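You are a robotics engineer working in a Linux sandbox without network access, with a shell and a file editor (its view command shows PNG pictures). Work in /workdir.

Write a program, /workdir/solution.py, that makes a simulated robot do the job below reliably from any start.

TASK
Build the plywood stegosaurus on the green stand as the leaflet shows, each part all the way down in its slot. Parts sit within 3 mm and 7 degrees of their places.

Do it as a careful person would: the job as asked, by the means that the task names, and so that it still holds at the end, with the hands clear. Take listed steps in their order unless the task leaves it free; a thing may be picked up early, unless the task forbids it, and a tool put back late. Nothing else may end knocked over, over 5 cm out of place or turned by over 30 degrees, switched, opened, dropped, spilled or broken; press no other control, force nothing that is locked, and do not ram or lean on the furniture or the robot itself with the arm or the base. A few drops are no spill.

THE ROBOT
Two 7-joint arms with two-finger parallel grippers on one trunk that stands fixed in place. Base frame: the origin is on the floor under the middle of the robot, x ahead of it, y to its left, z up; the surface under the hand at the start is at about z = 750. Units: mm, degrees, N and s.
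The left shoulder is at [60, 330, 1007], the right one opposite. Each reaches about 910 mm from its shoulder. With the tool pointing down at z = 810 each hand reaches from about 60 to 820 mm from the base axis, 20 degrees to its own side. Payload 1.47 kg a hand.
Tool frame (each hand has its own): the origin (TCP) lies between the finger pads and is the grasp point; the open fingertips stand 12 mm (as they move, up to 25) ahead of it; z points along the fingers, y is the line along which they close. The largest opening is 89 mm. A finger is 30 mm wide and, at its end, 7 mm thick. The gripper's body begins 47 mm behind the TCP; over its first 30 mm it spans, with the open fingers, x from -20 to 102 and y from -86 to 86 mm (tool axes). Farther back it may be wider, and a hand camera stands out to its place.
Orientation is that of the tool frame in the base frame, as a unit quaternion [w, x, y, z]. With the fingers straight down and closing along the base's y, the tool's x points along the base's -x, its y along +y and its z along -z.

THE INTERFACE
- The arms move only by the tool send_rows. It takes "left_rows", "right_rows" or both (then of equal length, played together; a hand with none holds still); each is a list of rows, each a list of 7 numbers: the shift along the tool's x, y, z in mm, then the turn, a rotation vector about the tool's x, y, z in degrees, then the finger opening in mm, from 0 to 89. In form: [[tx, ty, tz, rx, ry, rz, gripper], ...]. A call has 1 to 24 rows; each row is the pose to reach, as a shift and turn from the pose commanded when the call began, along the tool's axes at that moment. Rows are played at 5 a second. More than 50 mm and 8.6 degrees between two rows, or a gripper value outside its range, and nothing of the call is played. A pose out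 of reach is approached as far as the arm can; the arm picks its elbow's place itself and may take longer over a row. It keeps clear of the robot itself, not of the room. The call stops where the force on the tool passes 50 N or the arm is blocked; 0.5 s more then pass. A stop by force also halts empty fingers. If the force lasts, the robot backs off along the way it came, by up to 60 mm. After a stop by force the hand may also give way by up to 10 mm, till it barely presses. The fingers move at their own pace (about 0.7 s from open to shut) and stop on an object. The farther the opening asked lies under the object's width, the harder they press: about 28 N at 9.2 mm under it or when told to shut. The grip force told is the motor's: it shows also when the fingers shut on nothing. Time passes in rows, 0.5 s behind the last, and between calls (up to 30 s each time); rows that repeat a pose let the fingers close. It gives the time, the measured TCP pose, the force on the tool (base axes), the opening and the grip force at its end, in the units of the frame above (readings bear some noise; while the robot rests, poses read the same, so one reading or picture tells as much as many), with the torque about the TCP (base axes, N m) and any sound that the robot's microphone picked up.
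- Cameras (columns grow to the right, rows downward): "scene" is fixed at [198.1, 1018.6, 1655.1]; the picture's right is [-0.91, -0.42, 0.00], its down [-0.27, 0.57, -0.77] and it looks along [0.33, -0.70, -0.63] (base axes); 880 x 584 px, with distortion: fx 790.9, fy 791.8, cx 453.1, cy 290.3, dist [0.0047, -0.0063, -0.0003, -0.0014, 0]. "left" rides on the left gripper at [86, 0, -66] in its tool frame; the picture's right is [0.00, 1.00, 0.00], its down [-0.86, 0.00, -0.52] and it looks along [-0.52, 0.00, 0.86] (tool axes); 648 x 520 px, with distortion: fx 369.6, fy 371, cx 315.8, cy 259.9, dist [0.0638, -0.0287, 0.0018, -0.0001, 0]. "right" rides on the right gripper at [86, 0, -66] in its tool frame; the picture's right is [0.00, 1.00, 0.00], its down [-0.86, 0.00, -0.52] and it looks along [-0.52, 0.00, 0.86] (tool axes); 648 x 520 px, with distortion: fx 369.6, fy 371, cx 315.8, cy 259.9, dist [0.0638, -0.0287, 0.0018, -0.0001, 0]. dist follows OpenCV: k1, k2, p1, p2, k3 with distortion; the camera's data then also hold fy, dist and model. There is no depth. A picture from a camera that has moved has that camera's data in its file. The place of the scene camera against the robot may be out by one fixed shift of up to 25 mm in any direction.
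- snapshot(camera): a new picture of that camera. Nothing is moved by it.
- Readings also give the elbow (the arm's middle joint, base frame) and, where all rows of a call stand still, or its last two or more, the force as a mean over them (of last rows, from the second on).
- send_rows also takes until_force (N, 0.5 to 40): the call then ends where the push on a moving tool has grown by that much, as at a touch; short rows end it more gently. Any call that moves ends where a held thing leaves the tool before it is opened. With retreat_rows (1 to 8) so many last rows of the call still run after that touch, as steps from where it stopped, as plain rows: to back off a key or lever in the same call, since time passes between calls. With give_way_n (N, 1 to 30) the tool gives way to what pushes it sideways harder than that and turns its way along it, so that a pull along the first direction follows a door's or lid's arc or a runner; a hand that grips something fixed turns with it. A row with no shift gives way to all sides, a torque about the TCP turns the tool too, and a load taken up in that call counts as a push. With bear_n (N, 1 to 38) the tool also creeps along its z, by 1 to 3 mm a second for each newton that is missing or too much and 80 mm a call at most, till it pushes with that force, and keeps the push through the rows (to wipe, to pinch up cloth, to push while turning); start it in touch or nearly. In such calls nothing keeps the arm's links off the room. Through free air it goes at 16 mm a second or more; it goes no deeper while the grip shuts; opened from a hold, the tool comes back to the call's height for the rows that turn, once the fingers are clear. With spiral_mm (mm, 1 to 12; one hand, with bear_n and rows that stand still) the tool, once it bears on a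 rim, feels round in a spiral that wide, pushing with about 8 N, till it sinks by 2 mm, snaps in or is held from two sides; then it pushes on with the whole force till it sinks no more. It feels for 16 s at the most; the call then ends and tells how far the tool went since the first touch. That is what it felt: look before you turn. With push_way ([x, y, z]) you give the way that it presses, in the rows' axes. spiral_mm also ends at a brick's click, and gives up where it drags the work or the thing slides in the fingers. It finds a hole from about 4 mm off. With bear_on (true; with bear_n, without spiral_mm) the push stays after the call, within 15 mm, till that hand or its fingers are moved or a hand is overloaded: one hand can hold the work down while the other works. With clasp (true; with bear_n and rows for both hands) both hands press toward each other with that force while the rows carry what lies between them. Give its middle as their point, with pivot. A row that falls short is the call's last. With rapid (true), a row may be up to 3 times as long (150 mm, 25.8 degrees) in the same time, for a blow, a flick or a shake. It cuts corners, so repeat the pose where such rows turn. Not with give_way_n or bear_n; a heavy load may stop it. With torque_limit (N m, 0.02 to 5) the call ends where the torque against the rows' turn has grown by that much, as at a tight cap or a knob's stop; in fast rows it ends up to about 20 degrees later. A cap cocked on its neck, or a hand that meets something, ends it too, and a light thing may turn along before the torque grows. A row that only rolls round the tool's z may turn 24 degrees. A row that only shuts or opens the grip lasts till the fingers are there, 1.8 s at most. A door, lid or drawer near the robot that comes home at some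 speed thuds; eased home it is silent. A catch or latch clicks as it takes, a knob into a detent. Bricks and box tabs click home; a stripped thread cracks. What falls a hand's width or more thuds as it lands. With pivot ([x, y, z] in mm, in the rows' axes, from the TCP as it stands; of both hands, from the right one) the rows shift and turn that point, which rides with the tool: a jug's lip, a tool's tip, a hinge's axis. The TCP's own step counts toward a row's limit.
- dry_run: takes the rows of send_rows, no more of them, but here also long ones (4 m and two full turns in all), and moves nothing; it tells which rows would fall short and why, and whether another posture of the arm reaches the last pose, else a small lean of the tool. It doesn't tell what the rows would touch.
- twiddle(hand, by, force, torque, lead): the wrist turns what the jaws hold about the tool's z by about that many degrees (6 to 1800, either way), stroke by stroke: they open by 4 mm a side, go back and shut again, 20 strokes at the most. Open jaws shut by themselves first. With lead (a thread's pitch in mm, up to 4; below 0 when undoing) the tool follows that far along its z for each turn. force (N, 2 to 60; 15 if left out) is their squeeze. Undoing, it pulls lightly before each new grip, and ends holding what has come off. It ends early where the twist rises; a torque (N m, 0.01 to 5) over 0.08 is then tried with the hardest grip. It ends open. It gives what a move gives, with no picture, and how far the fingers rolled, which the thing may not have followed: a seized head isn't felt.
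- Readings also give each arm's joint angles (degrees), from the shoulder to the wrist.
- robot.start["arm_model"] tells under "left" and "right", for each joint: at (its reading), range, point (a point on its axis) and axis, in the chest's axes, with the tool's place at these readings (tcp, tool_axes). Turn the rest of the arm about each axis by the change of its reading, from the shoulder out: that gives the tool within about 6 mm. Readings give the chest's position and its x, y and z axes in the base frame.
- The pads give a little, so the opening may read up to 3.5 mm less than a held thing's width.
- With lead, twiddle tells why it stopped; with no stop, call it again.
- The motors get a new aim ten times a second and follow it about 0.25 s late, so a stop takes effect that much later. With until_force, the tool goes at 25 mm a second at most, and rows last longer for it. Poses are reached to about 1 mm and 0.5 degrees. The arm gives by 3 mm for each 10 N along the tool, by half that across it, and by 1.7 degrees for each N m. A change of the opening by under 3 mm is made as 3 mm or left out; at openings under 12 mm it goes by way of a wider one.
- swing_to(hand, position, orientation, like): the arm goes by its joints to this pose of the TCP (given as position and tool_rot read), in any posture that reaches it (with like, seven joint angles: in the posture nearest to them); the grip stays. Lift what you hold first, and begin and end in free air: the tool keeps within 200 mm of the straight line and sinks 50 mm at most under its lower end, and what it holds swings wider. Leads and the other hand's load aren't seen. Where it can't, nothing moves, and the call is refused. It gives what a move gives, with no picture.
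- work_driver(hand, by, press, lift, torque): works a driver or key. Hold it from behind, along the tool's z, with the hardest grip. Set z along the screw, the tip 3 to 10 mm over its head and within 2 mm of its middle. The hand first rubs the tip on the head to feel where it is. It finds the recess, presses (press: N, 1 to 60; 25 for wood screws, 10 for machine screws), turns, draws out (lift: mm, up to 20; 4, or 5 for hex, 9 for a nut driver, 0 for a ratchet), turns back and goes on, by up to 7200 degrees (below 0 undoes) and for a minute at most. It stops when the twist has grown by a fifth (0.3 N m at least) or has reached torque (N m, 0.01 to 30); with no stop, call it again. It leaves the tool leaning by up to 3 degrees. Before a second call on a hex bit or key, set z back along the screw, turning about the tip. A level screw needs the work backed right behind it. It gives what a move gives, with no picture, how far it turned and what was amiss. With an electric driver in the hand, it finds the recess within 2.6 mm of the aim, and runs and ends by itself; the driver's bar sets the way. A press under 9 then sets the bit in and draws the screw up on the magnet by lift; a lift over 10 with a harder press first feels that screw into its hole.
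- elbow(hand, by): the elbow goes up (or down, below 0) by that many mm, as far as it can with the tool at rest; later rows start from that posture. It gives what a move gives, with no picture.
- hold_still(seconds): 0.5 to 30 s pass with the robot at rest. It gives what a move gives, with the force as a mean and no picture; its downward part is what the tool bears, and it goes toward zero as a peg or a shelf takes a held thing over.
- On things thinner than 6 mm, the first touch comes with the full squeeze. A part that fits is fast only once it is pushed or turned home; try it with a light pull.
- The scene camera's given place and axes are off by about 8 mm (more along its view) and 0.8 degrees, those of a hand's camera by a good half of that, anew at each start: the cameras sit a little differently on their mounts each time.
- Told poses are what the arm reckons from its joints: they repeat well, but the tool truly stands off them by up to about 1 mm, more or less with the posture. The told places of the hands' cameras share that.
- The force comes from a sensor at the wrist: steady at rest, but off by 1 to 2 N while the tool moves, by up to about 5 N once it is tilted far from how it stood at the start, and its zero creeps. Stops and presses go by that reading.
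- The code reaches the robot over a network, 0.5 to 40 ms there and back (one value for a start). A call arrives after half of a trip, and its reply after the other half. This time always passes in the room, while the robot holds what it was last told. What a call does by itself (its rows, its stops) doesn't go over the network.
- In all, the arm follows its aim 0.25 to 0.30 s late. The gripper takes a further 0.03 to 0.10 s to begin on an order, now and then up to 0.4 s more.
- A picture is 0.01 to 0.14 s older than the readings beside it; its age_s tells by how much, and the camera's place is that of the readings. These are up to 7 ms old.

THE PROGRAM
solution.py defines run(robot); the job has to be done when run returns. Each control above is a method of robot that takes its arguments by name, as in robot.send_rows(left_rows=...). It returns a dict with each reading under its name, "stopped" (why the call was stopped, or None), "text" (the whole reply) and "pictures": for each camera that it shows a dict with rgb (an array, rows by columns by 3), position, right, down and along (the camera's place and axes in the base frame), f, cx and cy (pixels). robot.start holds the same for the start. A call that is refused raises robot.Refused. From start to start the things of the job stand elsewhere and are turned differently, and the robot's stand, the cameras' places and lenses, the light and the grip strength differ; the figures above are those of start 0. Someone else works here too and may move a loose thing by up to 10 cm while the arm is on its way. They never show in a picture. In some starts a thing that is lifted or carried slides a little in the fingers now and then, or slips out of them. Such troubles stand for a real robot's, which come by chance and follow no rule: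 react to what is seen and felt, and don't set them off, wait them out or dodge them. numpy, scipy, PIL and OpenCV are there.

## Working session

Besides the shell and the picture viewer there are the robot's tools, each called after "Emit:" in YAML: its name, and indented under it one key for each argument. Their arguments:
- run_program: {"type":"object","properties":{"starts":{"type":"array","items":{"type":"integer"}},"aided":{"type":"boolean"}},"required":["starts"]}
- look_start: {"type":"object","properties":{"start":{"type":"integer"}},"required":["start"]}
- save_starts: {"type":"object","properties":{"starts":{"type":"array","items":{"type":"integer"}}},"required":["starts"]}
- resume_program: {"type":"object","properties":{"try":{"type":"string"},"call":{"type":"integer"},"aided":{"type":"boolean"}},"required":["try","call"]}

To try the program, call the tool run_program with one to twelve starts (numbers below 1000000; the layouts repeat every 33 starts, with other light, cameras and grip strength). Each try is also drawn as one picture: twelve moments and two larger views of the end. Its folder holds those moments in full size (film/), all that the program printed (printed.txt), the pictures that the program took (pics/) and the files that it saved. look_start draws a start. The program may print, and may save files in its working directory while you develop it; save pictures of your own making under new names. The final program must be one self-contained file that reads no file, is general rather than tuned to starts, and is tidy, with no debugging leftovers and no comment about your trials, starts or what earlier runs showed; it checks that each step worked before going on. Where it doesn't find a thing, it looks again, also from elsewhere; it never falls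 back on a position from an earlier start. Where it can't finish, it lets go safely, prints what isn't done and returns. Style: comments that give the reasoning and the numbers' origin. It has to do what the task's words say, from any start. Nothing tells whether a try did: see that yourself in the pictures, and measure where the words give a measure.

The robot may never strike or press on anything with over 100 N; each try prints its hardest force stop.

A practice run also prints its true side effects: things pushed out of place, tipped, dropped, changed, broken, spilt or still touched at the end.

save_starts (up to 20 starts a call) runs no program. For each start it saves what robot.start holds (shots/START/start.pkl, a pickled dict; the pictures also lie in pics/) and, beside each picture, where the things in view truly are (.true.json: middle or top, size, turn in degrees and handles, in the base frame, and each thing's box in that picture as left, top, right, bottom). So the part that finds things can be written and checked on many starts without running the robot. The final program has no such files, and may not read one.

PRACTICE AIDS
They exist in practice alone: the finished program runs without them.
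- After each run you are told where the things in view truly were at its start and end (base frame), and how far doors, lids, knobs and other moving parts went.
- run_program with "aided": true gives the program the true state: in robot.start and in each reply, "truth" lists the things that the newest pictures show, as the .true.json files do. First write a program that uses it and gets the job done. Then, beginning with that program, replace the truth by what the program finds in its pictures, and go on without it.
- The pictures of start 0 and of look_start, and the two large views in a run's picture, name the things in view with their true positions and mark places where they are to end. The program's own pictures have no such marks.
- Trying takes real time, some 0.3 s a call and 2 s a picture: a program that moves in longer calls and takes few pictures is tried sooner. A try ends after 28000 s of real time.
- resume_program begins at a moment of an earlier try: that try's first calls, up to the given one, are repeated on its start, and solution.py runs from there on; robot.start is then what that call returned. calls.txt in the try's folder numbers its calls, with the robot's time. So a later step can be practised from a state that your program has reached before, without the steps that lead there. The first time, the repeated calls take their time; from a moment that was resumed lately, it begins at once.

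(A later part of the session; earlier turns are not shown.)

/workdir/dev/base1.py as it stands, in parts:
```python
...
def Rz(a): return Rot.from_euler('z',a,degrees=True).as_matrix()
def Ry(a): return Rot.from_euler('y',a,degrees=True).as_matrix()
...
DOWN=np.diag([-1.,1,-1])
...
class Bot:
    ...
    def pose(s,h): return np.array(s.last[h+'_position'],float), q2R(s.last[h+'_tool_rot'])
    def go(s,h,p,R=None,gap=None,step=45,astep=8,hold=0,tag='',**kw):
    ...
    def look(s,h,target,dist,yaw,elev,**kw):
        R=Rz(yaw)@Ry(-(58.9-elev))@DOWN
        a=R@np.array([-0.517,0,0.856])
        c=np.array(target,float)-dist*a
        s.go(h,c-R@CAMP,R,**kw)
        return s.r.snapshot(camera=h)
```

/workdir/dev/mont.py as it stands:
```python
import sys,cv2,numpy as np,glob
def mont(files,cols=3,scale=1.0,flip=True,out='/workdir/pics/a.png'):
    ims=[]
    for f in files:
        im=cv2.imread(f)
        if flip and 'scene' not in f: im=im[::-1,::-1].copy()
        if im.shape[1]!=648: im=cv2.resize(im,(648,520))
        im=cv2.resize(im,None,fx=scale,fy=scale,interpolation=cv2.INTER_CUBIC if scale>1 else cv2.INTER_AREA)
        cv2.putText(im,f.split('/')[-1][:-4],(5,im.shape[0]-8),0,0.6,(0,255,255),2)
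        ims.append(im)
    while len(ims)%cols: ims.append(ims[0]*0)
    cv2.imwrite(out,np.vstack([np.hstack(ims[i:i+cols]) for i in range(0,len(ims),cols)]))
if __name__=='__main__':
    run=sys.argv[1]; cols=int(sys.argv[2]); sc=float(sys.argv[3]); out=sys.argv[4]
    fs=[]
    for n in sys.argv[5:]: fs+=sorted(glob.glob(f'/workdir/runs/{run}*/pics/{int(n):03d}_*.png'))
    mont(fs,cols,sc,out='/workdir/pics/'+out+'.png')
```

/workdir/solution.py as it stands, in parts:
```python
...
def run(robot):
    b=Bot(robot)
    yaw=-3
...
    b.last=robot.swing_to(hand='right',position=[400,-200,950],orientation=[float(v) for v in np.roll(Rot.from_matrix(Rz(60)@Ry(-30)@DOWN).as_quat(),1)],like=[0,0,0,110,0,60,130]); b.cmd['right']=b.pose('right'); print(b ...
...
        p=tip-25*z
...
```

Emit:
run_program:
  starts: [0]

```text
start 0: the program ran to its end; ended at 75 s after 77 calls; force stops 0; side effects: none; picture: runs/007_start0/film.png
truly, at the start (base frame, mm): model stand middle [561.0, 109.0, 760.0], turned -54.0 degrees; hind leg frame middle [769.0, 478.0, 815.0], turned -3.0 degrees; foreleg frame middle [765.0, 398.0, 808.0], turned -3.0 degrees; short rib middle [579.0, 368.0, 787.0], turned -3.0 degrees; small back plate middle [588.0, -224.0, 779.0], turned -98.0 degrees; small back plate middle [627.0, -310.0, 779.0], turned -98.0 degrees; plain rib middle [678.0, 483.0, 790.0], turned -3.0 degrees; long rib middle [767.0, 438.0, 796.0], turned -3.0 degrees; large back plate middle [577.0, -304.0, 784.0], turned -98.0 degrees; large back plate middle [687.0, -238.0, 784.0], turned -98.0 degrees; plain rib middle [762.0, 358.0, 790.0], turned -3.0 degrees; short rib middle [675.0, 443.0, 787.0], turned -3.0 degrees; small back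 plate middle [638.0, -231.0, 779.0], turned -98.0 degrees; small back plate middle [676.0, -317.0, 779.0], turned -98.0 degrees; wide bone ring middle [581.0, 408.0, 777.0], turned -3.0 degrees; wide bone ring middle [671.0, 363.0, 777.0], turned -3.0 degrees
truly, at the end (base frame, mm): model stand middle [561.0, 109.0, 760.0], turned -54.0 degrees; hind leg frame middle [769.0, 478.0, 815.0], turned -3.0 degrees; foreleg frame middle [765.0, 398.0, 808.0], turned -3.0 degrees; short rib middle [579.0, 368.0, 787.0], turned -3.0 degrees; small back plate middle [588.0, -224.0, 779.0], turned -98.0 degrees; plain rib middle [678.0, 483.0, 790.0], turned -3.0 degrees; long rib middle [767.0, 438.0, 796.0], turned -3.0 degrees; plain rib middle [762.0, 358.0, 790.0], turned -3.0 degrees; short rib middle [675.0, 443.0, 787.0], turned -3.0 degrees; wide bone ring middle [581.0, 408.0, 777.0], turned -3.0 degrees; wide bone ring middle [671.0, 363.0, 777.0], turned -3.0 degrees; narrow bone ring middle [583.0, 448.0, 773.0], turned -3.0 degrees; tail spike fork middle [586.0, 488.0, 782.0], turned -3.0 degrees; tail spike fork middle [673.0, 403.0, 782.0], turned -3.0 degrees; backbone middle [750.0, 81.0, 796.0], turned -90.0 degrees; skull middle [533.0, -258.0, 770.0], turned -98.0 degrees
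45.2] 
 left t 41.8 p [555.2  77.5 900.7] err [-0.1  0.7 -0.2] [-0.16 -0.24  0.02] F [-0.3, 0.4, 0.1] gap 88.7 0.0 [72.2, 30.0, -53.8, 101.7, 27.4, 62.0, -91.0] 
 left t 43.6 p [565.5 103.4 904.6] err [ 0.3  0.1 -0.2] [-0.11  0.08  0.08] F [0.1, 0.4, -0.2] gap 88.7 0.1 [77.9, 26.1, -62.2, 111.7, 38.2, 52.0, -56.9] 
 left t 45.6 p [613.5 100.1 894.4] err [0.5 0.3 0.2] [ 0.15 -0.05  0.2 ] F [0.2, 0.7, 0.6] gap 88.7 0.0 [57.3, 50.7, -57.9, 74.4, 40.7, 85.7, -9.2] 
 left t 47.4 p [583.2 125.3 892.7] err [-0.1  0.1  0.3] [-0.09  0.19  0.11] F [0.0, 0.4, 0.3] gap 88.7 0.0 [76.6, 47.8, -73.8, 98.1, 48.3, 72.7, 27.6] 
 left t 49.2 p [564.8 131.7 912.5] err [-0.2  0.  -0.2] [-0.18 -0.17 -0.16] F [0.0, 0.4, 0.5] gap 88.7 0.0 [84.8, 54.2, -84.3, 100.3, 49.4, 77.2, 70.7] 
 left t 53.2 p [ 450.   300.5 1049.8] err [ 0.   0.5 -0.2] [ 0.05  0.1  -0.16] F [-0.1, 0.1, 0.4] gap 88.7 0.1 [126.6, 27.2, -133.3, 120.0, 19.6, 80.1, -63.7] 
 left t 57.0 p [ 450.4  388.2 1049.4] err [  0.4 -11.8  -0.6] [ 0.34  0.   14.14] F [-0.1, 0.1, 0.4] gap 88.7 0.1 [166.1, 16.5, -175.2, 120.3, 1.1, 76.1, -175.4] 
 right t 60.4 p [513.4 109.  926.1] err [ 0.5  0.  -0.5] [-0.11 -0.1  -0.11] F [0.4, 0.1, 0.1] gap 88.7 0.1 [64.4, 37.3, -29.6, 76.0, 18.3, 71.5, -145.9] 
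 right t 61.7 p [551.8 108.3 913.9] err [-37.2  -0.7  11.9] [  0.16 -12.55   0.2 ] F [0.2, 0.1, -0.4] gap 88.7 0.1 [42.4, 66.5, -21.0, 22.1, 27.1, 103.8, -144.4] 
 right t 63.7 p [509.3  72.1 889.3] err [-0.4  0.4  0.2] [-0.05 -0.23 -0.36] F [0.4, 0.2, 0.1] gap 88.7 0.1 [51.4, 21.1, -10.0, 107.5, 2.8, 37.8, -175.2] 
 right t 65.2 p [559.6 107.3 878.1] err [-11.5  -9.    2.2] [ 3.33 -4.65 -0.22] F [0.2, 0.0, 0.1] gap 88.7 0.0 [41.5, 62.9, -2.1, 33.3, 2.7, 94.2, -175.5] 
 right t 67.3 p [488.3 123.1 883.5] err [-0.3  1.3  0.3] [-0.28  0.09 -0.16] F [-0.1, 0.4, 0.0] gap 88.7 0.0 [65.8, 29.1, -17.2, 96.9, -11.4, 46.8, -111.5] 
 right t 69.5 p [556.7 115.7 904.6] err [-0.1  1.  -0.2] [-0.15  0.18  0.02] F [0.1, 0.1, 0.1] gap 88.7 0.1 [44.9, 44.0, -11.1, 64.8, 19.7, 72.8, -95.2] 
 right t 71.3 p [565.1 146.4 896.1] err [ -5.1 -14.6   1.9] [ 5.72  1.32 13.43] F [0.1, 0.2, -0.1] gap 88.7 0.0 [46.8, 68.8, -16.4, 21.0, 13.7, 94.4, -52.6] 
 right t 73.5 p [583.  125.7 893.4] err [-0.3  0.5  1. ] [-0.06  0.08 -0.25] F [-0.1, 0.1, 0.0] gap 88.7 0.0 [50.6, 55.1, -21.3, 48.6, 17.6, 78.8, -1.2] 
 right t 75.0 p [582.9 109.2 913.7] err [-1.1  0.2  1. ] [ 0.14  0.14 -0.45] F [-0.1, 0.2, 0.3] gap 88.7 0.1 [58.7, 46.2, -29.5, 64.8, 18.4, 68.9, 32.5]
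```

```bash
cd /workdir; cat runs/007_start0/printed.txt | sed -e 's/ F .*gap [0-9.]* [0-9.]*//' -e 's/ p \[[^]]*\]//' | cut -c1-150
```

```text
 right t 1.4 err [-0.1 -0.5  0.6] [ 0.23 -0.23  0.11] [68.5, -53.8, -49.6, 125.4, -38.0, 94.5, -150.1] 
 left t 2.4 err [0.5 0.5 0. ] [0.11 0.11 0.  ] [66.5, -0.8, -37.1, 113.8, -0.5, 66.9, -150.3] 
(0, 0, 0) left t 3.1 err [ 0.   0.8 -0.2] [0.   0.11 0.  ] [65.6, 1.4, -36.7, 118.6, 1.0, 60.4, -151.5] 
(0, 0, -10) left t 3.9 err [0.2 0.3 0.6] [0. 0. 0.] [65.4, 2.1, -36.5, 119.5, 1.4, 58.8, -151.9] 
(0, 0, -20) left t 4.6 err [ 0.3  0.2 -0.1] [0. 0. 0.] [65.1, 2.9, -36.4, 120.5, 2.0, 57.2, -152.3] 
(0.5, 0, -20) left t 5.4 err [-0.4  0.2  0.1] [0. 0. 0.] [65.2, 2.8, -36.4, 120.6, 2.0, 57.1, -152.3] 
(1, 0, -20) left t 6.1 err [ 0.5 -0.4  0.2] [0. 0. 0.] [65.1, 3.2, -36.4, 120.2, 2.2, 57.2, -152.5] 
(1.5, 0, -20) left t 6.9 err [-0.1 -0.5  0.4] [0. 0. 0.] [65.1, 3.1, -36.4, 120.2, 2.2, 57.2, -152.5] 
(2, 0, -20) left t 7.7 err [0.3 0.2 0.3] [0. 0. 0.] [65.0, 3.3, -36.4, 120.1, 2.3, 57.2, -152.6] 
(1.5, 0, -20) left t 8.4 err [-0.1 -0.3  0.4] [0. 0. 0.] [65.1, 3.1, -36.3, 120.2, 2.2, 57.2, -152.5] 
(1, 0, -20) left t 9.2 err [ 0.5 -0.2  0.4] [0. 0. 0.] [65.1, 3.1, -36.4, 120.2, 2.2, 57.2, -152.5] 
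(0.5, 0, -20) left t 9.9 err [-0.2  0.1  0.6] [0. 0. 0.] [65.1, 2.8, -36.3, 120.5, 2.0, 57.1, -152.3] 
(0, 0, -20) left t 10.7 err [0.2 0.2 0.4] [0. 0. 0.] [65.1, 2.8, -36.3, 120.5, 2.0, 57.2, -152.3] 
(0, 0.5, -20) left t 11.5 err [ 0.3 -0.3  0.5] [0. 0. 0.] [65.1, 2.8, -36.3, 120.5, 2.0, 57.2, -152.3] 
(0, 1, -20) left t 12.2 err [-0.2  0.3  0.5] [0. 0. 0.] [65.1, 2.6, -36.3, 120.7, 1.9, 57.1, -152.3] 
(0, 1.5, -20) left t 13.0 err [-0.2 -0.3  0.5] [0. 0. 0.] [65.1, 2.6, -36.3, 120.7, 1.9, 57.1, -152.2] 
(0, 2, -20) left t 13.7 err [0.4 0.6 0.3] [0. 0. 0.] [65.0, 2.6, -36.4, 120.8, 1.9, 57.1, -152.4] 
(0, 1.5, -20) left t 14.5 err [-0.4 -0.4  0.4] [0. 0. 0.] [65.0, 2.6, -36.3, 120.7, 1.9, 57.1, -152.2] 
(0, 1, -20) left t 15.2 err [-0.3  0.3  0.3] [0. 0. 0.] [65.0, 2.6, -36.3, 120.7, 1.9, 57.1, -152.2] 
(0, 0.5, -20) left t 16.0 err [ 0.  -0.4  0.3] [0. 0. 0.] [65.0, 2.8, -36.2, 120.5, 2.0, 57.2, -152.3] 
(0, 0, -20) left t 16.8 err [0.  0.1 0.4] [0. 0. 0.] [65.0, 2.8, -36.2, 120.5, 2.0, 57.2, -152.3] 
(0, 0, -20) left t 17.5 err [0.  0.1 0.4] [0. 0. 0.] [65.0, 2.8, -36.2, 120.5, 2.0, 57.2, -152.3] 
(0, 0, -20) left t 18.3 err [0.  0.2 0.4] [0. 0. 0.] [65.0, 2.8, -36.2, 120.5, 2.0, 57.2, -152.3] 
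(0, 0, -23) left t 19.1 err [0.2 0.1 0. ] [0. 0. 0.] [64.9, 3.2, -36.2, 120.8, 2.2, 56.7, -152.4] 
(0, 0, -26) left t 19.8 err [0.  0.2 0. ] [0. 0. 0.] [64.8, 3.4, -36.1, 121.1, 2.4, 56.2, -152.6] 
(0, 0, -29) left t 20.6 err [ 0.3  0.3 -0.1] [0. 0. 0.] [64.8, 3.7, -36.1, 121.4, 2.6, 55.7, -152.7] 
(0, 0, -32) left t 21.3 err [ 0.4  0.1 -0.2] [0. 0. 0.] [64.7, 4.0, -36.0, 121.6, 2.9, 55.2, -152.9] 
(0, 0, -35) left t 22.1 err [0.2 0.1 0.2] [0. 0. 0.] [64.6, 4.2, -36.0, 121.8, 3.0, 54.8, -153.0] 
(0, 0, -38) left t 22.8 err [ 0.4  0.1 -0.1] [0. 0. 0.] [64.5, 4.5, -35.9, 122.1, 3.3, 54.3, -153.2] 
(0, 0, -35) left t 23.6 err [0.2 0.  0.1] [0. 0. 0.] [64.5, 4.2, -35.8, 121.9, 3.0, 54.7, -153.0] 
(0, 0, -32) left t 24.4 err [0.1 0.1 0.1] [0. 0. 0.] [64.5, 3.8, -35.8, 121.7, 2.8, 55.2, -152.8] 
(0, 0, -20) left t 25.1 err [-0.3  0.5  0.5] [-0.11 -0.11  0.  ] [64.4, 2.6, -35.6, 120.7, 1.9, 57.1, -152.2] 
(0, 0, -23) left t 25.9 err [ 0.4 -0.5  0. ] [0. 0. 0.] [64.4, 3.2, -35.6, 120.7, 2.2, 56.7, -152.3] 
(0, 0, -26) left t 26.6 err [0.  0.3 0. ] [0. 0. 0.] [64.3, 3.3, -35.5, 121.2, 2.3, 56.1, -152.5] 
(0, 0, -29) left t 27.4 err [-0.3  0.5  0. ] [0. 0. 0.] [64.2, 3.5, -35.5, 121.5, 2.5, 55.7, -152.7] 
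(0, 0, -32) left t 28.1 err [-0.2  0.5 -0.2] [0. 0. 0.] [64.1, 3.8, -35.4, 121.7, 2.7, 55.2, -152.8] 
[470.  100.4 918.1]
[470.  100.4 918.1]
[470.  100.4 918.1]
 left t 33.5 err [ 0.  -0.8 -0.2] [-0.    0.01 -0.11] [60.0, 10.8, -35.9, 113.0, 7.4, 58.6, -159.4] 
 left t 35.0 err [ 0.1  0.2 -0.2] [-0.16 -0.08 -0.2 ] [33.4, 51.8, -29.5, 54.2, 27.5, 104.6, -170.7] 
 left t 37.0 err [0.4 0.4 0.1] [0.13 0.17 0.06] [84.8, 18.3, -53.6, 118.4, 2.3, 45.6, -112.2] 
 left t 39.2 err [-0.6 -1.  -0.3] [ 0.02 -0.02 -0.12] [48.5, 34.6, -39.5, 91.7, 34.3, 75.5, -145.2] 
 left t 41.8 err [-0.1  0.7 -0.2] [-0.16 -0.24  0.02] [72.2, 30.0, -53.8, 101.7, 27.4, 62.0, -91.0] 
 left t 43.6 err [ 0.3  0.1 -0.2] [-0.11  0.08  0.08] [77.9, 26.1, -62.2, 111.7, 38.2, 52.0, -56.9] 
 left t 45.6 err [0.5 0.3 0.2] [ 0.15 -0.05  0.2 ] [57.3, 50.7, -57.9, 74.4, 40.7, 85.7, -9.2] 
 left t 47.4 err [-0.1  0.1  0.3] [-0.09  0.19  0.11] [76.6, 47.8, -73.8, 98.1, 48.3, 72.7, 27.6] 
 left t 49.2 err [-0.2  0.  -0.2] [-0.18 -0.17 -0.16] [84.8, 54.2, -84.3, 100.3, 49.4, 77.2, 70.7] 
 left t 53.2 err [ 0.   0.5 -0.2] [ 0.05  0.1  -0.16] [126.6, 27.2, -133.3, 120.0, 19.6, 80.1, -63.7] 
 left t 57.0 err [  0.4 -11.8  -0.6] [ 0.34  0.   14.14] [166.1, 16.5, -175.2, 120.3, 1.1, 76.1, -175.4] 
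 right t 60.4 err [ 0.5  0.  -0.5] [-0.11 -0.1  -0.11] [64.4, 37.3, -29.6, 76.0, 18.3, 71.5, -145.9] 
 right t 61.7 err [-37.2  -0.7  11.9] [  0.16 -12.55   0.2 ] [42.4, 66.5, -21.0, 22.1, 27.1, 103.8, -144.4] 
 right t 63.7 err [-0.4  0.4  0.2] [-0.05 -0.23 -0.36] [51.4, 21.1, -10.0, 107.5, 2.8, 37.8, -175.2] 
 right t 65.2 err [-11.5  -9.    2.2] [ 3.33 -4.65 -0.22] [41.5, 62.9, -2.1, 33.3, 2.7, 94.2, -175.5] 
 right t 67.3 err [-0.3  1.3  0.3] [-0.28  0.09 -0.16] [65.8, 29.1, -17.2, 96.9, -11.4, 46.8, -111.5] 
 right t 69.5 err [-0.1  1.  -0.2] [-0.15  0.18  0.02] [44.9, 44.0, -11.1, 64.8, 19.7, 72.8, -95.2] 
 right t 71.3 err [ -5.1 -14.6   1.9] [ 5.72  1.32 13.43] [46.8, 68.8, -16.4, 21.0, 13.7, 94.4, -52.6] 
 right t 73.5 err [-0.3  0.5  1. ] [-0.06  0.08 -0.25] [50.6, 55.1, -21.3, 48.6, 17.6, 78.8, -1.2] 
 right t 75.0 err [-1.1  0.2  1. ] [ 0.14  0.14 -0.45] [58.7, 46.2, -29.5, 64.8, 18.4, 68.9, 32.5] 
```

```bash
cd /workdir
cat dev/base1.py > solution.py; cat >> solution.py <<'EOF'
def run(robot):
    b=Bot(robot)
    yaw=-3
    def Tl(t): return Rz(yaw)@Ry(-t)@DOWN
    b.go('right',[400,-250,1000],DOWN)
    b.go('left',[550,400,1000],DOWN,gap=22)
    SHOW=np.array([470,20,900.])
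    parts=[('hind',769,478,873,20),('fore',765,398,859,15),('long',767,438,834,15),('plain',678,483,823,0),('short',579,368,816,0),('wide',671,363,797,0),('narrow',583,448,788,0),('spike',586,488,790,0)]
    for name,x,y,top,tilt in parts:
        R=Tl(tilt); z=R[:,2]
        tip=np.array([x,y,top-(14 if not tilt else 16)])
        p=tip-25*z
        b.go('left',[p[0]-(40 if tilt else 0),p[1],990],R,gap=22)
        b.go('left',p+[0,0,45],R)
        robot.snapshot(camera='left')
        b.go('left',p,R,step=10,hold=1)
        robot.snapshot(camera='left')
        b.go('left',p,R,gap=0,hold=4,tag=name)
        robot.snapshot(camera='left')
        b.go('left',p+[0,0,25],R,step=6)
        b.go('left',[p[0]-(40 if tilt else 0),p[1],990],R)
        S=SHOW+[0,0,top-758-60]
        b.go('left',S+[0,0,30],R)
        b.go('left',S,R)
        robot.snapshot(camera='left')
        c=S+25*z+[0,0,14-(top-758)/2]
        d=150 if top>840 else 135
        if name=='hind':
            b.go('right',[400,-200,950],Rz(60)@Ry(-30)@DOWN)
        b.look('right',c+[0,0,8],d,80,20)
        b.look('right',c+[0,0,8],d,50,12)
        b.go('left',S+[0,0,30],R)
        b.go('left',[p[0]-(40 if tilt else 0),p[1],990],R)
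        b.go('left',p+[0,0,25],R)
        b.go('left',p+[0,0,0.5],R,step=5,until_force=6,tag='back')
        b.go('left',b.cmd['left'][0],R,gap=22,hold=3)
        b.go('left',p+[0,0,40],R,step=15)
        b.go('left',[p[0]-(40 if tilt else 0),p[1],990],R)
EOF
python3 - <<'EOF'
import re
s=open('/workdir/solution.py').read()
s=s.replace("b.go('right',[400,-250,1000],DOWN)","b.go('right',[400,-250,1000],DOWN)\n    b.last=robot.swing_to(hand='right',position=[400,-200,950],orientation=[float(v) for v in np.roll(Rot.from_matrix(Rz(60)@Ry(-30)@DOWN).as_quat(),1)],like=[0,0,0,110,0,60,130]); b.cmd['right']=b.pose('right'); print(b.last['text'])")
open('/workdir/solution.py','w').write(s)
EOF
```

```text
(no output)
```

Emit:
run_program:
  starts: [0]

```text
start 0: the program ran to its end; ended at 229 s after 188 calls; force stops 0; side effects: none; picture: runs/008_start0/film.png
truly, at the start (base frame, mm): model stand middle [561.0, 109.0, 760.0], turned -54.0 degrees; hind leg frame middle [769.0, 478.0, 815.0], turned -3.0 degrees; foreleg frame middle [765.0, 398.0, 808.0], turned -3.0 degrees; short rib middle [579.0, 368.0, 787.0], turned -3.0 degrees; small back plate middle [588.0, -224.0, 779.0], turned -98.0 degrees; small back plate middle [627.0, -310.0, 779.0], turned -98.0 degrees; plain rib middle [678.0, 483.0, 790.0], turned -3.0 degrees; long rib middle [767.0, 438.0, 796.0], turned -3.0 degrees; large back plate middle [577.0, -304.0, 784.0], turned -98.0 degrees; large back plate middle [687.0, -238.0, 784.0], turned -98.0 degrees; plain rib middle [762.0, 358.0, 790.0], turned -3.0 degrees; short rib middle [675.0, 443.0, 787.0], turned -3.0 degrees; small back plate middle [638.0, -231.0, 779.0], turned -98.0 degrees; small back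 plate middle [676.0, -317.0, 779.0], turned -98.0 degrees; wide bone ring middle [581.0, 408.0, 777.0], turned -3.0 degrees; wide bone ring middle [671.0, 363.0, 777.0], turned -3.0 degrees
truly, at the end (base frame, mm): model stand middle [561.0, 109.0, 760.0], turned -54.0 degrees; hind leg frame middle [805.0, 383.0, 785.0], turned 69.0 degrees; foreleg frame middle [752.0, 361.0, 808.0], turned -2.0 degrees; short rib middle [564.0, 329.0, 787.0], turned -2.0 degrees; small back plate middle [588.0, -224.0, 779.0], turned -98.0 degrees; small back plate middle [627.0, -310.0, 779.0], turned -98.0 degrees; plain rib middle [662.0, 445.0, 790.0], turned -2.0 degrees; long rib middle [752.0, 400.0, 796.0], turned -2.0 degrees; large back plate middle [577.0, -304.0, 784.0], turned -98.0 degrees; large back plate middle [687.0, -238.0, 784.0], turned -98.0 degrees; plain rib middle [747.0, 322.0, 790.0], turned -2.0 degrees; short rib middle [662.0, 405.0, 787.0], turned -2.0 degrees; small back plate middle [638.0, -231.0, 779.0], turned -98.0 degrees; small back plate middle [676.0, -317.0, 779.0], turned -98.0 degrees; wide bone ring middle [567.0, 369.0, 777.0], turned -2.0 degrees; wide bone ring middle [655.0, 325.0, 777.0], turned -2.0 degrees
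ap 22.0 0.1 [105.9, -94.7, -74.0, 101.2, -91.5, 106.6, -156.6] 
 left t 205.0 p [585.4 488.  801.2] err [-0.6  0.   0.2] [-0.11  0.12  0.14] F [-0.4, 0.1, 0.4] gap 22.0 0.1 [104.5, -98.2, -78.1, 103.0, -95.4, 103.4, -156.8] 
spike left t 206.8 p [585.4 487.9 801.2] err [-0.6 -0.1  0.2] [-0.11  0.12  0.14] F [-0.5, 0.1, 0.3] gap 0.0 22.9 [104.5, -98.2, -78.1, 103.0, -95.4, 103.4, -156.8] 
 left t 208.4 p [585.7 487.5 826.7] err [-0.3 -0.5  0.7] [-0.11  0.12  0.14] F [-0.7, -0.1, 0.5] gap 0.0 23.2 [105.2, -95.8, -76.1, 102.2, -92.7, 104.8, -156.6] 
 left t 209.8 p [586.3 488.4 990.2] err [0.3 0.4 0.2] [-0.23  0.12  0.25] F [-0.6, 0.4, 0.0] gap 0.0 22.6 [112.4, -81.7, -63.2, 88.3, -81.3, 116.8, -158.0] 
 left t 212.6 p [471.3  22.2 902.5] err [1.3 2.2 0.5] [-0.68  0.48  0.36] F [2.5, 7.2, 1.0] gap 0.0 22.3 [152.5, -81.7, -75.1, 106.7, -77.0, 101.0, -100.9] 
 left t 213.3 p [471.5  18.7 880.2] err [ 1.5 -1.3  8.2] [-1.59  0.5   0.25] F [1.9, 4.2, 12.1] gap 0.0 22.8 [151.8, -83.2, -77.4, 108.3, -78.7, 98.2, -100.8] 
 right t 214.8 p [457.1   1.  891.7] err [ -9.7  -0.8 -10. ] [ 0.74 -0.75 -0.74] F [-17.7, -20.9, -10.2] gap 88.7 0.1 [8.6, 4.4, 26.4, 134.3, 67.2, 26.8, 76.9] 
 right t 216.2 p [4.591e+02 6.000e-01 9.002e+02] err [ 5.2 -0.2  1.5] [-0.28  1.13  0.98] F [-6.8, -12.8, -18.9] gap 88.7 0.0 [15.2, 3.8, 29.9, 132.9, 118.3, 3.8, 56.7] 
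 left t 216.9 p [475.2  26.4 895.7] err [ 5.2  6.4 -6.3] [-1.02  0.49  0.71] F [11.1, 15.2, 3.0] gap 0.0 22.3 [151.7, -82.4, -75.6, 107.1, -77.6, 100.5, -101.3] 
 left t 220.5 p [ 585.4  474.9 1011.6] err [ -0.6 -13.1  21.6] [ 2.72 -1.1  -1.13] F [-0.5, 0.6, 0.1] gap 0.0 22.6 [113.6, -79.2, -62.1, 89.1, -81.5, 117.8, -157.3] 
 left t 222.8 p [585.9 488.3 826.2] err [-0.1  0.3  0.2] [-0.23  0.12  0.14] F [-0.7, 0.5, 0.2] gap 0.0 22.9 [105.3, -96.4, -75.7, 102.0, -93.2, 105.3, -156.8] 
back left t 224.4 p [584.6 489.  801.8] err [-1.4  1.   0.3] [-0.22  0.24  0.25] F [-0.6, -0.2, 0.3] gap 0.0 23.3 [104.3, -97.7, -78.3, 102.9, -94.8, 103.1, -156.9] 
 left t 226.1 p [584.6 488.9 801.8] err [-1.4  0.9  0.3] [-0.22  0.24  0.25] F [-0.4, -0.2, 0.2] gap 22.0 0.0 [104.3, -97.7, -78.3, 103.0, -94.8, 103.1, -156.9] 
 left t 227.3 p [585.2 488.5 840.8] err [-0.8  0.5 -0.2] [-0.23  0.12  0.25] F [-0.6, -0.2, -0.1] gap 22.0 0.0 [105.5, -95.0, -74.6, 101.5, -91.7, 106.1, -156.6] 
 left t 228.7 p [586.  488.5 989.7] err [ 0.   0.5 -0.3] [-0.34  0.24  0.25] F [-0.3, -0.1, -0.2] gap 22.0 0.1 [112.5, -81.9, -63.0, 88.3, -81.5, 117.0, -158.0]
```

```bash
cd /workdir; sed -n 1,48p runs/008_start0/printed.txt | sed -e 's/ p \[[^]]*\]//' | cut -c1-190 | grep -v '^left_\|^right_\|^chest'
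```

```text
 right t 1.0 err [-0.3 -0.3 -0.1] [ 0.11 -0.23  0.  ] F [0.0, -0.3, -0.5] gap 88.7 0.1 [80.1, -45.5, -51.1, 133.3, -34.3, 80.9, -134.9] 
t: 6.3
 left t 9.1 err [-0.2 -1.5  0.2] [ 0.   -0.23  0.  ] F [0.0, 0.3, 0.0] gap 22.0 0.0 [97.2, -19.5, -96.0, 106.6, -20.4, 72.2, -172.6] 
 left t 10.7 err [ 0.2 -2.4  0.6] [-0.42  0.2   0.13] F [0.3, -0.3, 0.9] gap 22.0 0.0 [119.7, -47.7, -109.3, 81.4, -47.2, 62.2, -171.9] 
 left t 11.6 err [-0.2 -1.1  2. ] [-0.07 -0.05  0.08] F [0.2, 0.5, 0.5] gap 22.0 0.0 [128.6, -55.3, -117.0, 74.5, -51.2, 58.1, -171.9] 
 left t 14.2 err [ 0.3 -0.2  0.1] [-0.18 -0.05  0.06] F [0.5, 0.4, -0.1] gap 22.0 0.0 [128.5, -58.6, -119.0, 77.0, -54.5, 53.6, -170.2] 
hind left t 16.0 err [ 0.3 -0.2  0.1] [-0.18 -0.05  0.06] F [0.2, 0.6, 0.0] gap 4.9 27.1 [128.5, -58.6, -119.0, 77.0, -54.5, 53.6, -170.2] 
 left t 17.6 err [0.6 0.3 0.5] [-0.16  0.06 -0.06] F [0.4, 0.1, -0.2] gap 4.9 26.3 [128.3, -57.2, -117.3, 75.6, -53.3, 56.4, -171.1] 
 left t 18.8 err [-0.4 -0.5 -0.7] [-0.16  0.06 -0.06] F [0.1, 0.3, -0.2] gap 4.9 27.2 [119.5, -47.2, -109.9, 82.0, -46.8, 61.4, -172.3] 
 left t 21.7 err [ 0.3  0.7 -0.1] [-0.2  -0.05  0.17] F [0.3, 0.7, 0.3] gap 4.9 26.8 [114.9, -8.9, -71.1, 121.8, -28.6, 48.6, -123.2] 
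 left t 22.5 err [0.7 0.5 0.3] [-0.18  0.08  0.06] F [0.0, 0.6, -0.4] gap 4.9 26.8 [116.7, -3.2, -75.3, 125.1, -23.1, 41.8, -126.5] 
 right t 23.5 err [ 0.5 -0.2 -0.3] [-0.13 -0.04 -0.15] F [0.2, -0.9, -0.1] gap 88.7 0.0 [-5.4, -34.1, 15.8, 156.1, 46.1, 46.2, 99.6] 
 right t 25.0 err [ 0.7 -2.1 -0.4] [ 0.48 -0.07  0.1 ] F [-2.5, -7.6, 0.9] gap 88.7 0.0 [5.3, -1.4, 24.0, 130.9, 56.0, 37.0, 87.1] 
 right t 26.5 err [ 3.9 -3.4  1.1] [ 1.19  0.26 -0.2 ] F [5.3, -7.9, 1.2] gap 88.7 0.1 [13.3, -6.5, 30.6, 139.1, 99.8, 7.4, 79.3] 
 left t 27.4 err [ 2.3  5.1 -3.8] [-0.4   0.09  0.02] F [2.3, 8.0, -4.6] gap 4.9 26.8 [113.9, -9.3, -71.0, 122.6, -28.8, 47.8, -123.7] 
 left t 30.4 err [-2.  -6.   7.2] [ 0.46 -0.18 -0.29] F [0.2, -0.4, 0.3] gap 4.9 26.4 [119.1, -46.6, -108.7, 82.4, -47.4, 62.0, -171.6] 
 left t 31.7 err [0.  0.5 0. ] [-0.11 -0.03  0.31] F [-0.2, 0.4, -0.3] gap 4.9 26.9 [128.4, -56.9, -117.7, 75.8, -53.0, 56.2, -170.7] 
back left t 33.4 err [0.3 1.  8.6] [-0.11 -0.03  0.31] F [-0.4, 0.6, 1.2] gap 4.9 27.3 [128.2, -58.1, -118.2, 76.6, -54.4, 54.7, -170.0] stopped in row 5 (left hand): the force on the tool c
 left t 34.8 err [ 0.   0.  -0.1] [-0.16 -0.05 -0.06] F [-0.3, 0.3, 0.5] gap 22.0 0.0 [128.2, -58.3, -118.0, 76.5, -54.4, 54.8, -170.6] 
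 left t 35.9 err [-0.7 -0.5 -0.5] [-0.14 -0.05 -0.17] F [0.1, 0.3, 0.3] gap 22.0 0.0 [128.0, -56.5, -116.0, 75.0, -52.9, 58.0, -171.4] 
 left t 37.0 err [-0.1  0.5 -0.2] [ 0.06 -0.17 -0.01] F [0.0, 0.4, 0.0] gap 22.0 0.1 [118.9, -48.4, -108.2, 81.9, -48.7, 62.2, -171.5] 
 left t 38.0 err [0.4 1.5 0.1] [-0.06  0.05 -0.01] F [0.3, 0.9, 0.6] gap 22.0 0.0 [128.3, -46.4, -110.3, 79.8, -47.0, 68.3, -165.2] 
 left t 39.1 err [-0.9 -0.4 -0.8] [ 0.06  0.05 -0.11] F [-0.2, -0.2, -0.1] gap 22.0 0.1 [136.1, -56.2, -116.5, 73.9, -53.5, 64.0, -164.2] 
 left t 40.9 err [ 1.4 -1.6  9.2] [ 0.26 -0.65  0.03] F [-0.9, -0.5, 10.4] gap 22.9 0.1 [136.5, -57.8, -119.3, 76.4, -55.3, 59.1, -162.6] 
fore left t 42.5 err [ 0.3  0.6 -0.1] [-0.2  -0.06  0.08] F [0.3, -0.3, 10.2] gap 4.9 26.4 [136.3, -58.7, -119.4, 76.3, -55.3, 58.9, -162.9] 
 left t 44.1 err [-1.9  1.7 -9.3] [-0.06  0.75  0.1 ] F [0.0, 0.6, -0.4] gap 4.9 26.9 [136.2, -57.7, -118.3, 75.3, -54.3, 61.5, -163.6] 
 left t 45.3 err [-0.   0.7 -1. ] [-0.02  0.17 -0.36] F [0.1, 0.2, -0.5] gap 4.9 27.1 [128.4, -46.5, -110.2, 79.8, -47.0, 68.5, -165.5] 
 left t 48.0 err [1.2 3.9 0.7] [-0.88  0.3   0.11] F [4.4, 5.2, 0.3] gap 4.9 26.9 [132.1, -17.5, -86.8, 119.0, -33.1, 54.3, -121.2] 
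 left t 49.0 err [0.8 2.  2.2] [-1.32  0.56 -0.06] F [2.4, 4.7, 2.5] gap 4.9 27.7 [137.7, -17.8, -93.6, 121.5, -34.7, 49.8, -119.7] 
 right t 50.4 err [-3.1  0.1 -0.4] [-0.12 -1.1   0.23] F [-4.1, -8.4, 1.9] gap 88.7 0.0 [6.9, -1.7, 23.8, 132.5, 57.3, 34.6, 85.7] 
```

View /workdir/runs/008_start0/film.png

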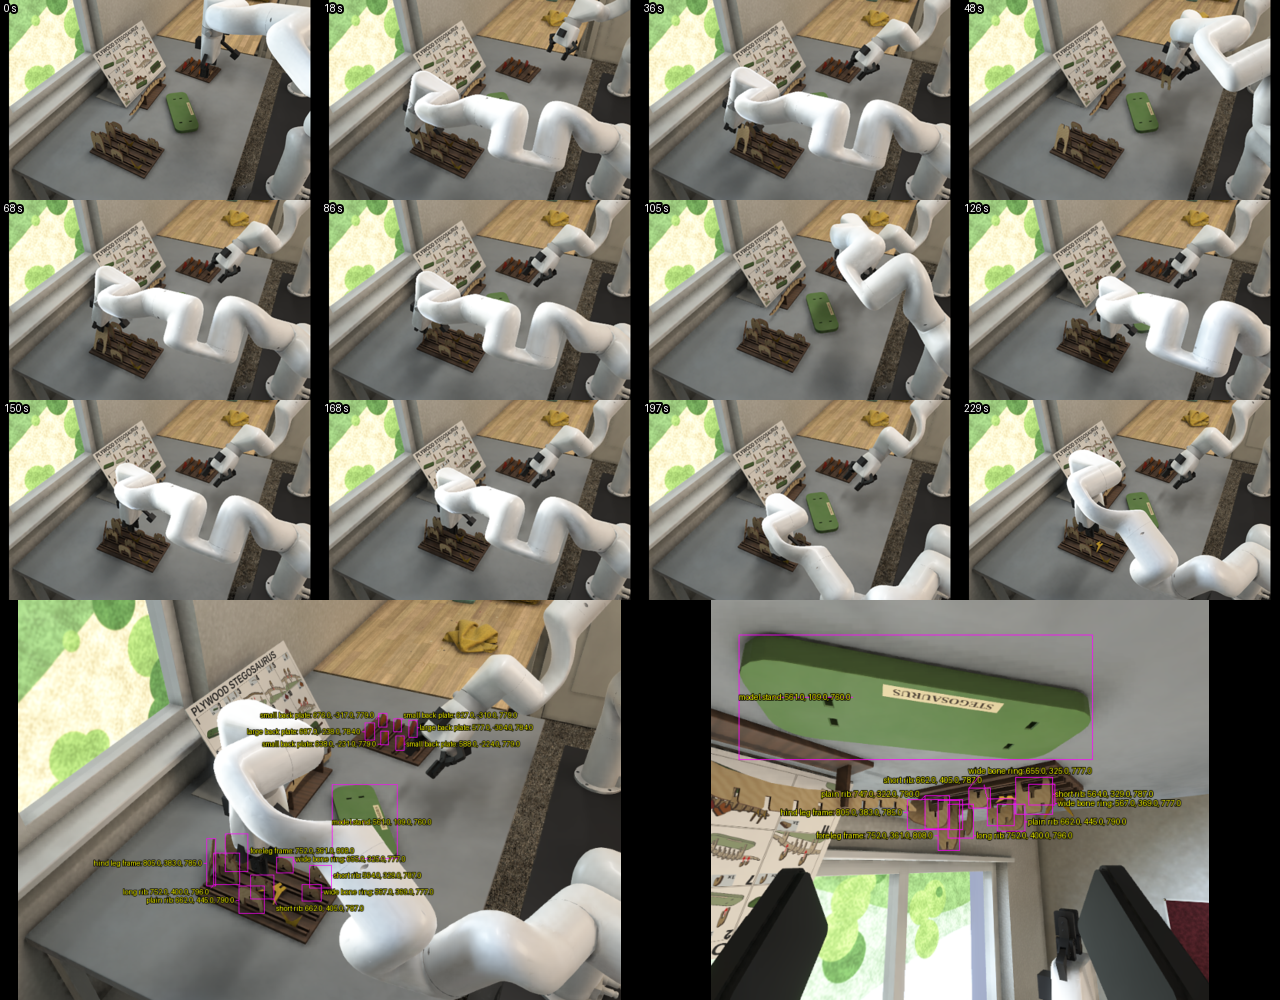

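```bash
cd /workdir; ls runs/008_start0/pics/*.png | xargs -n1 basename | sed 's/.png//' | tr '\n' ' '; python3 dev/mont.py 008 3 0.9 a $(ls runs/008_start0/pics/*.png | xargs -n1 basename | cut -c1-3 | sed -n 4,9p)
```

```text
000_left 000_right 000_scene 008_left 010_left 012_left 018_left 022_right 024_right 036_left 038_left 041_left 047_left 049_right 051_right 064_left 066_left 068_left 074_left 077_right 079_right 091_left 094_left 096_left 102_left 104_right 106_right 118_left 120_left 123_left 128_left 131_right 133_right 145_left 147_left 149_left 155_left 157_right 159_right 171_left 173_left 175_left 181_left 183_right 185_right 196_left 198_left 200_left 206_left 208_right 210_right 
```

View /workdir/pics/a.png

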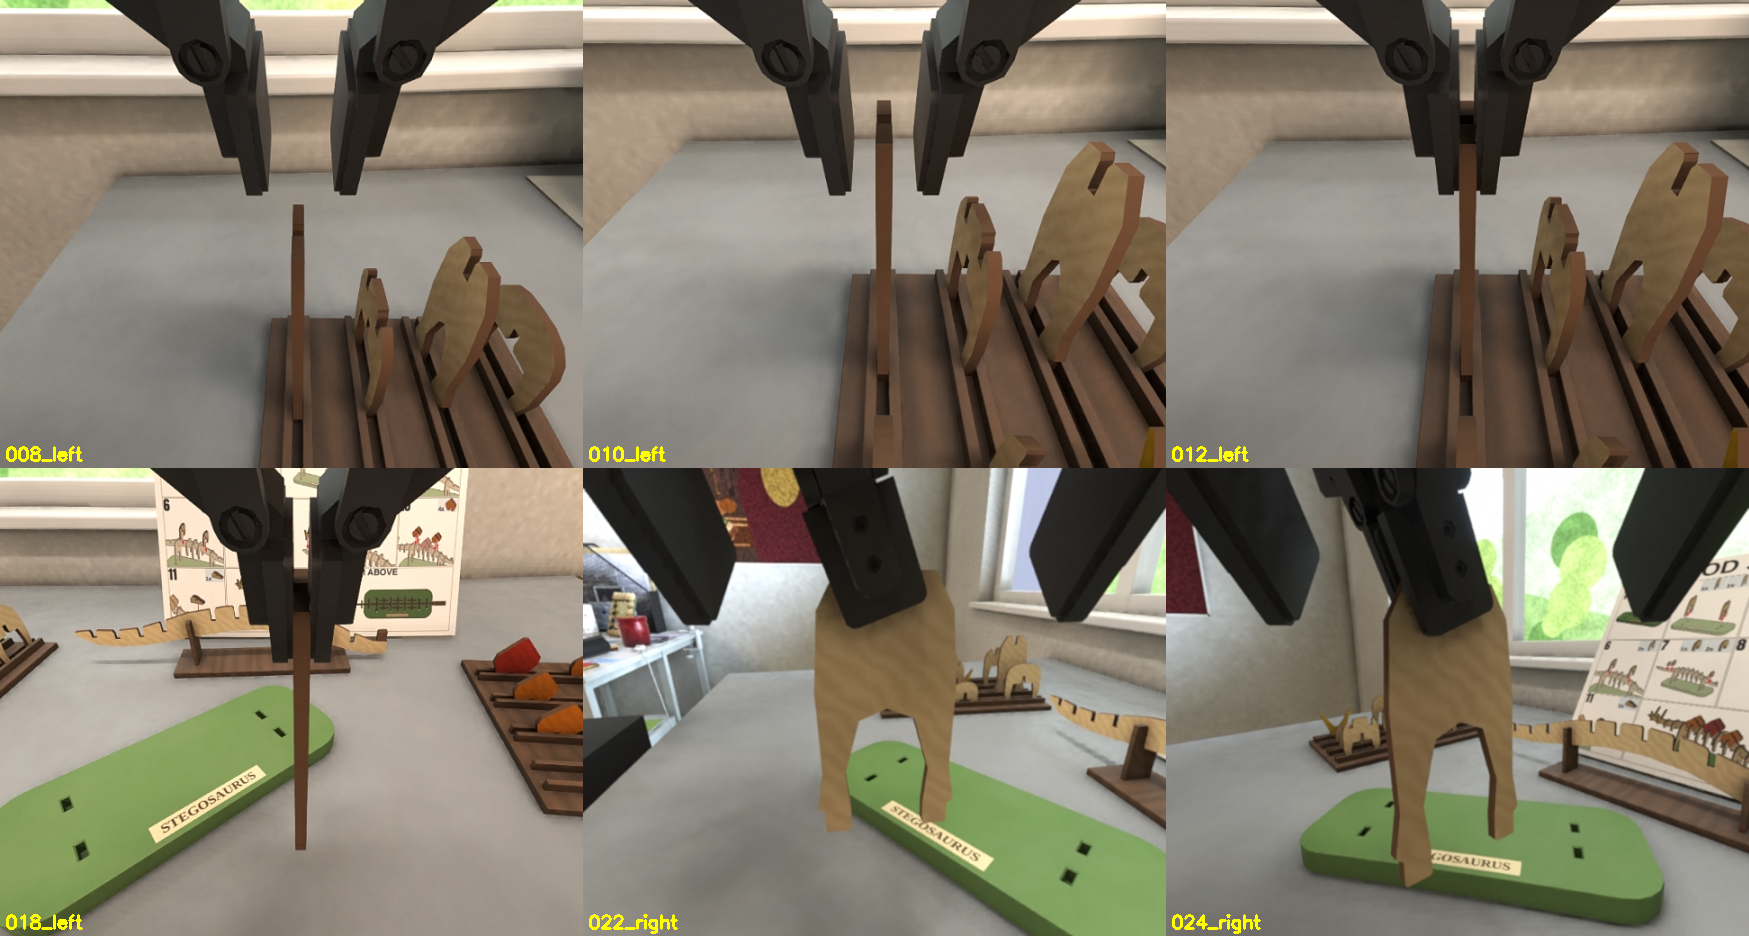

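```bash
cd /workdir
cat dev/base1.py > solution.py; cat >> solution.py <<'EOF'
def run(robot):
    b=Bot(robot)
    def swing(h,p,R,like):
        b.last=robot.swing_to(hand=h,position=[float(v) for v in p],orientation=[float(v) for v in np.roll(Rot.from_matrix(R).as_quat(),1)],like=like); b.cmd[h]=b.pose(h)
        print('swing',b.last[h+'_joint angles'],b.last['t'])
    def lay(h,name,x,y,top,yaw,tilt,foot,lean,views,grab=14,foot0=758):
        R=Rz(yaw)@Ry(tilt)@DOWN; z=R[:,2]
        p=np.array([x,y,top-grab])-25*z
        up=np.array([p[0]-(30 if tilt else 0),p[1],1000])
        b.go(h,up,R,gap=22 if name!='skull' else 35)
        b.go(h,p+[0,0,45],R)
        robot.snapshot(camera=h)
        b.go(h,p,R,step=10,hold=1)
        b.go(h,p,R,gap=0,hold=3,tag=name)
        b.go(h,p+[0,0,25],R,step=6)
        b.go(h,up,R)
        robot.snapshot(camera=h)
        Q=Rot.from_rotvec(Rz(yaw)@[lean,0,0],degrees=True).as_matrix()
        v=p-[x,y,foot0]
        F=np.array([*foot,750.])
        b.go(h,F+v+[0,0,100],R)
        b.go(h,F+Q@v+[0,0,30],Q@R)
        b.go(h,F+Q@v+[0,0,0],Q@R,step=5,until_force=2,tag='touch')
        b.go(h,b.cmd[h][0]+[0,0,1],gap=45,hold=2)
        b.go(h,b.cmd[h][0]-(Q@R)[:,2]*60,step=12)
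        b.go(h,b.cmd[h][0]+[0,0,60],R,gap=89)
        d=Q@[0,0,1.]; d[2]=0; d/=np.linalg.norm(d)
        c=F+d*(top-foot0)/2+[0,0,5]
        for dist,yw,el in views: b.look(h,c,dist,yw,el)
        b.go(h,b.cmd[h][0]+[0,0,100],R)
    b.go('right',[400,-380,1050],DOWN)
    b.go('left',[480,330,1060],DOWN)
    swing('left',[480,330,1060],Rz(177)@DOWN,[0,0,0,110,0,70,0])
    V=[(140,177,75),(140,110,70)]
    for name,x,y,top,tilt,foot in [('hind',769,478,873,20,(400,560)),('fore',765,398,859,15,(480,560)),('long',767,438,834,15,(400,450)),('plain',678,483,823,0,(480,450)),('short',579,368,816,0,(400,350)),('wide',671,363,797,0,(480,350)),('narrow',583,448,788,0,(400,270)),('spike',586,488,790,0,(400,170))]:
        lay('left',name,x,y,top,177,tilt,foot,35,V)
    b.go('left',[400,450,1050],Rz(177)@DOWN)
    swing('right',[480,-300,1050],Rz(-98)@DOWN,[0,0,0,110,0,70,-80])
    V=[(140,-98,75),(140,-170,70)]
    lay('right','large',577,-304,810,-98,0,(450,-350),35,V,grab=18)
    lay('right','small',588,-224,800,-98,0,(450,-250),35,V,grab=16)
    lay('right','skull',533,-258,782,-98,0,(440,-120),62,V+[(135,-180,30),(135,-150,30),(135,-210,45),(135,-90,35),(135,-270,35)],grab=10)
EOF
```

```text
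(no output)
```

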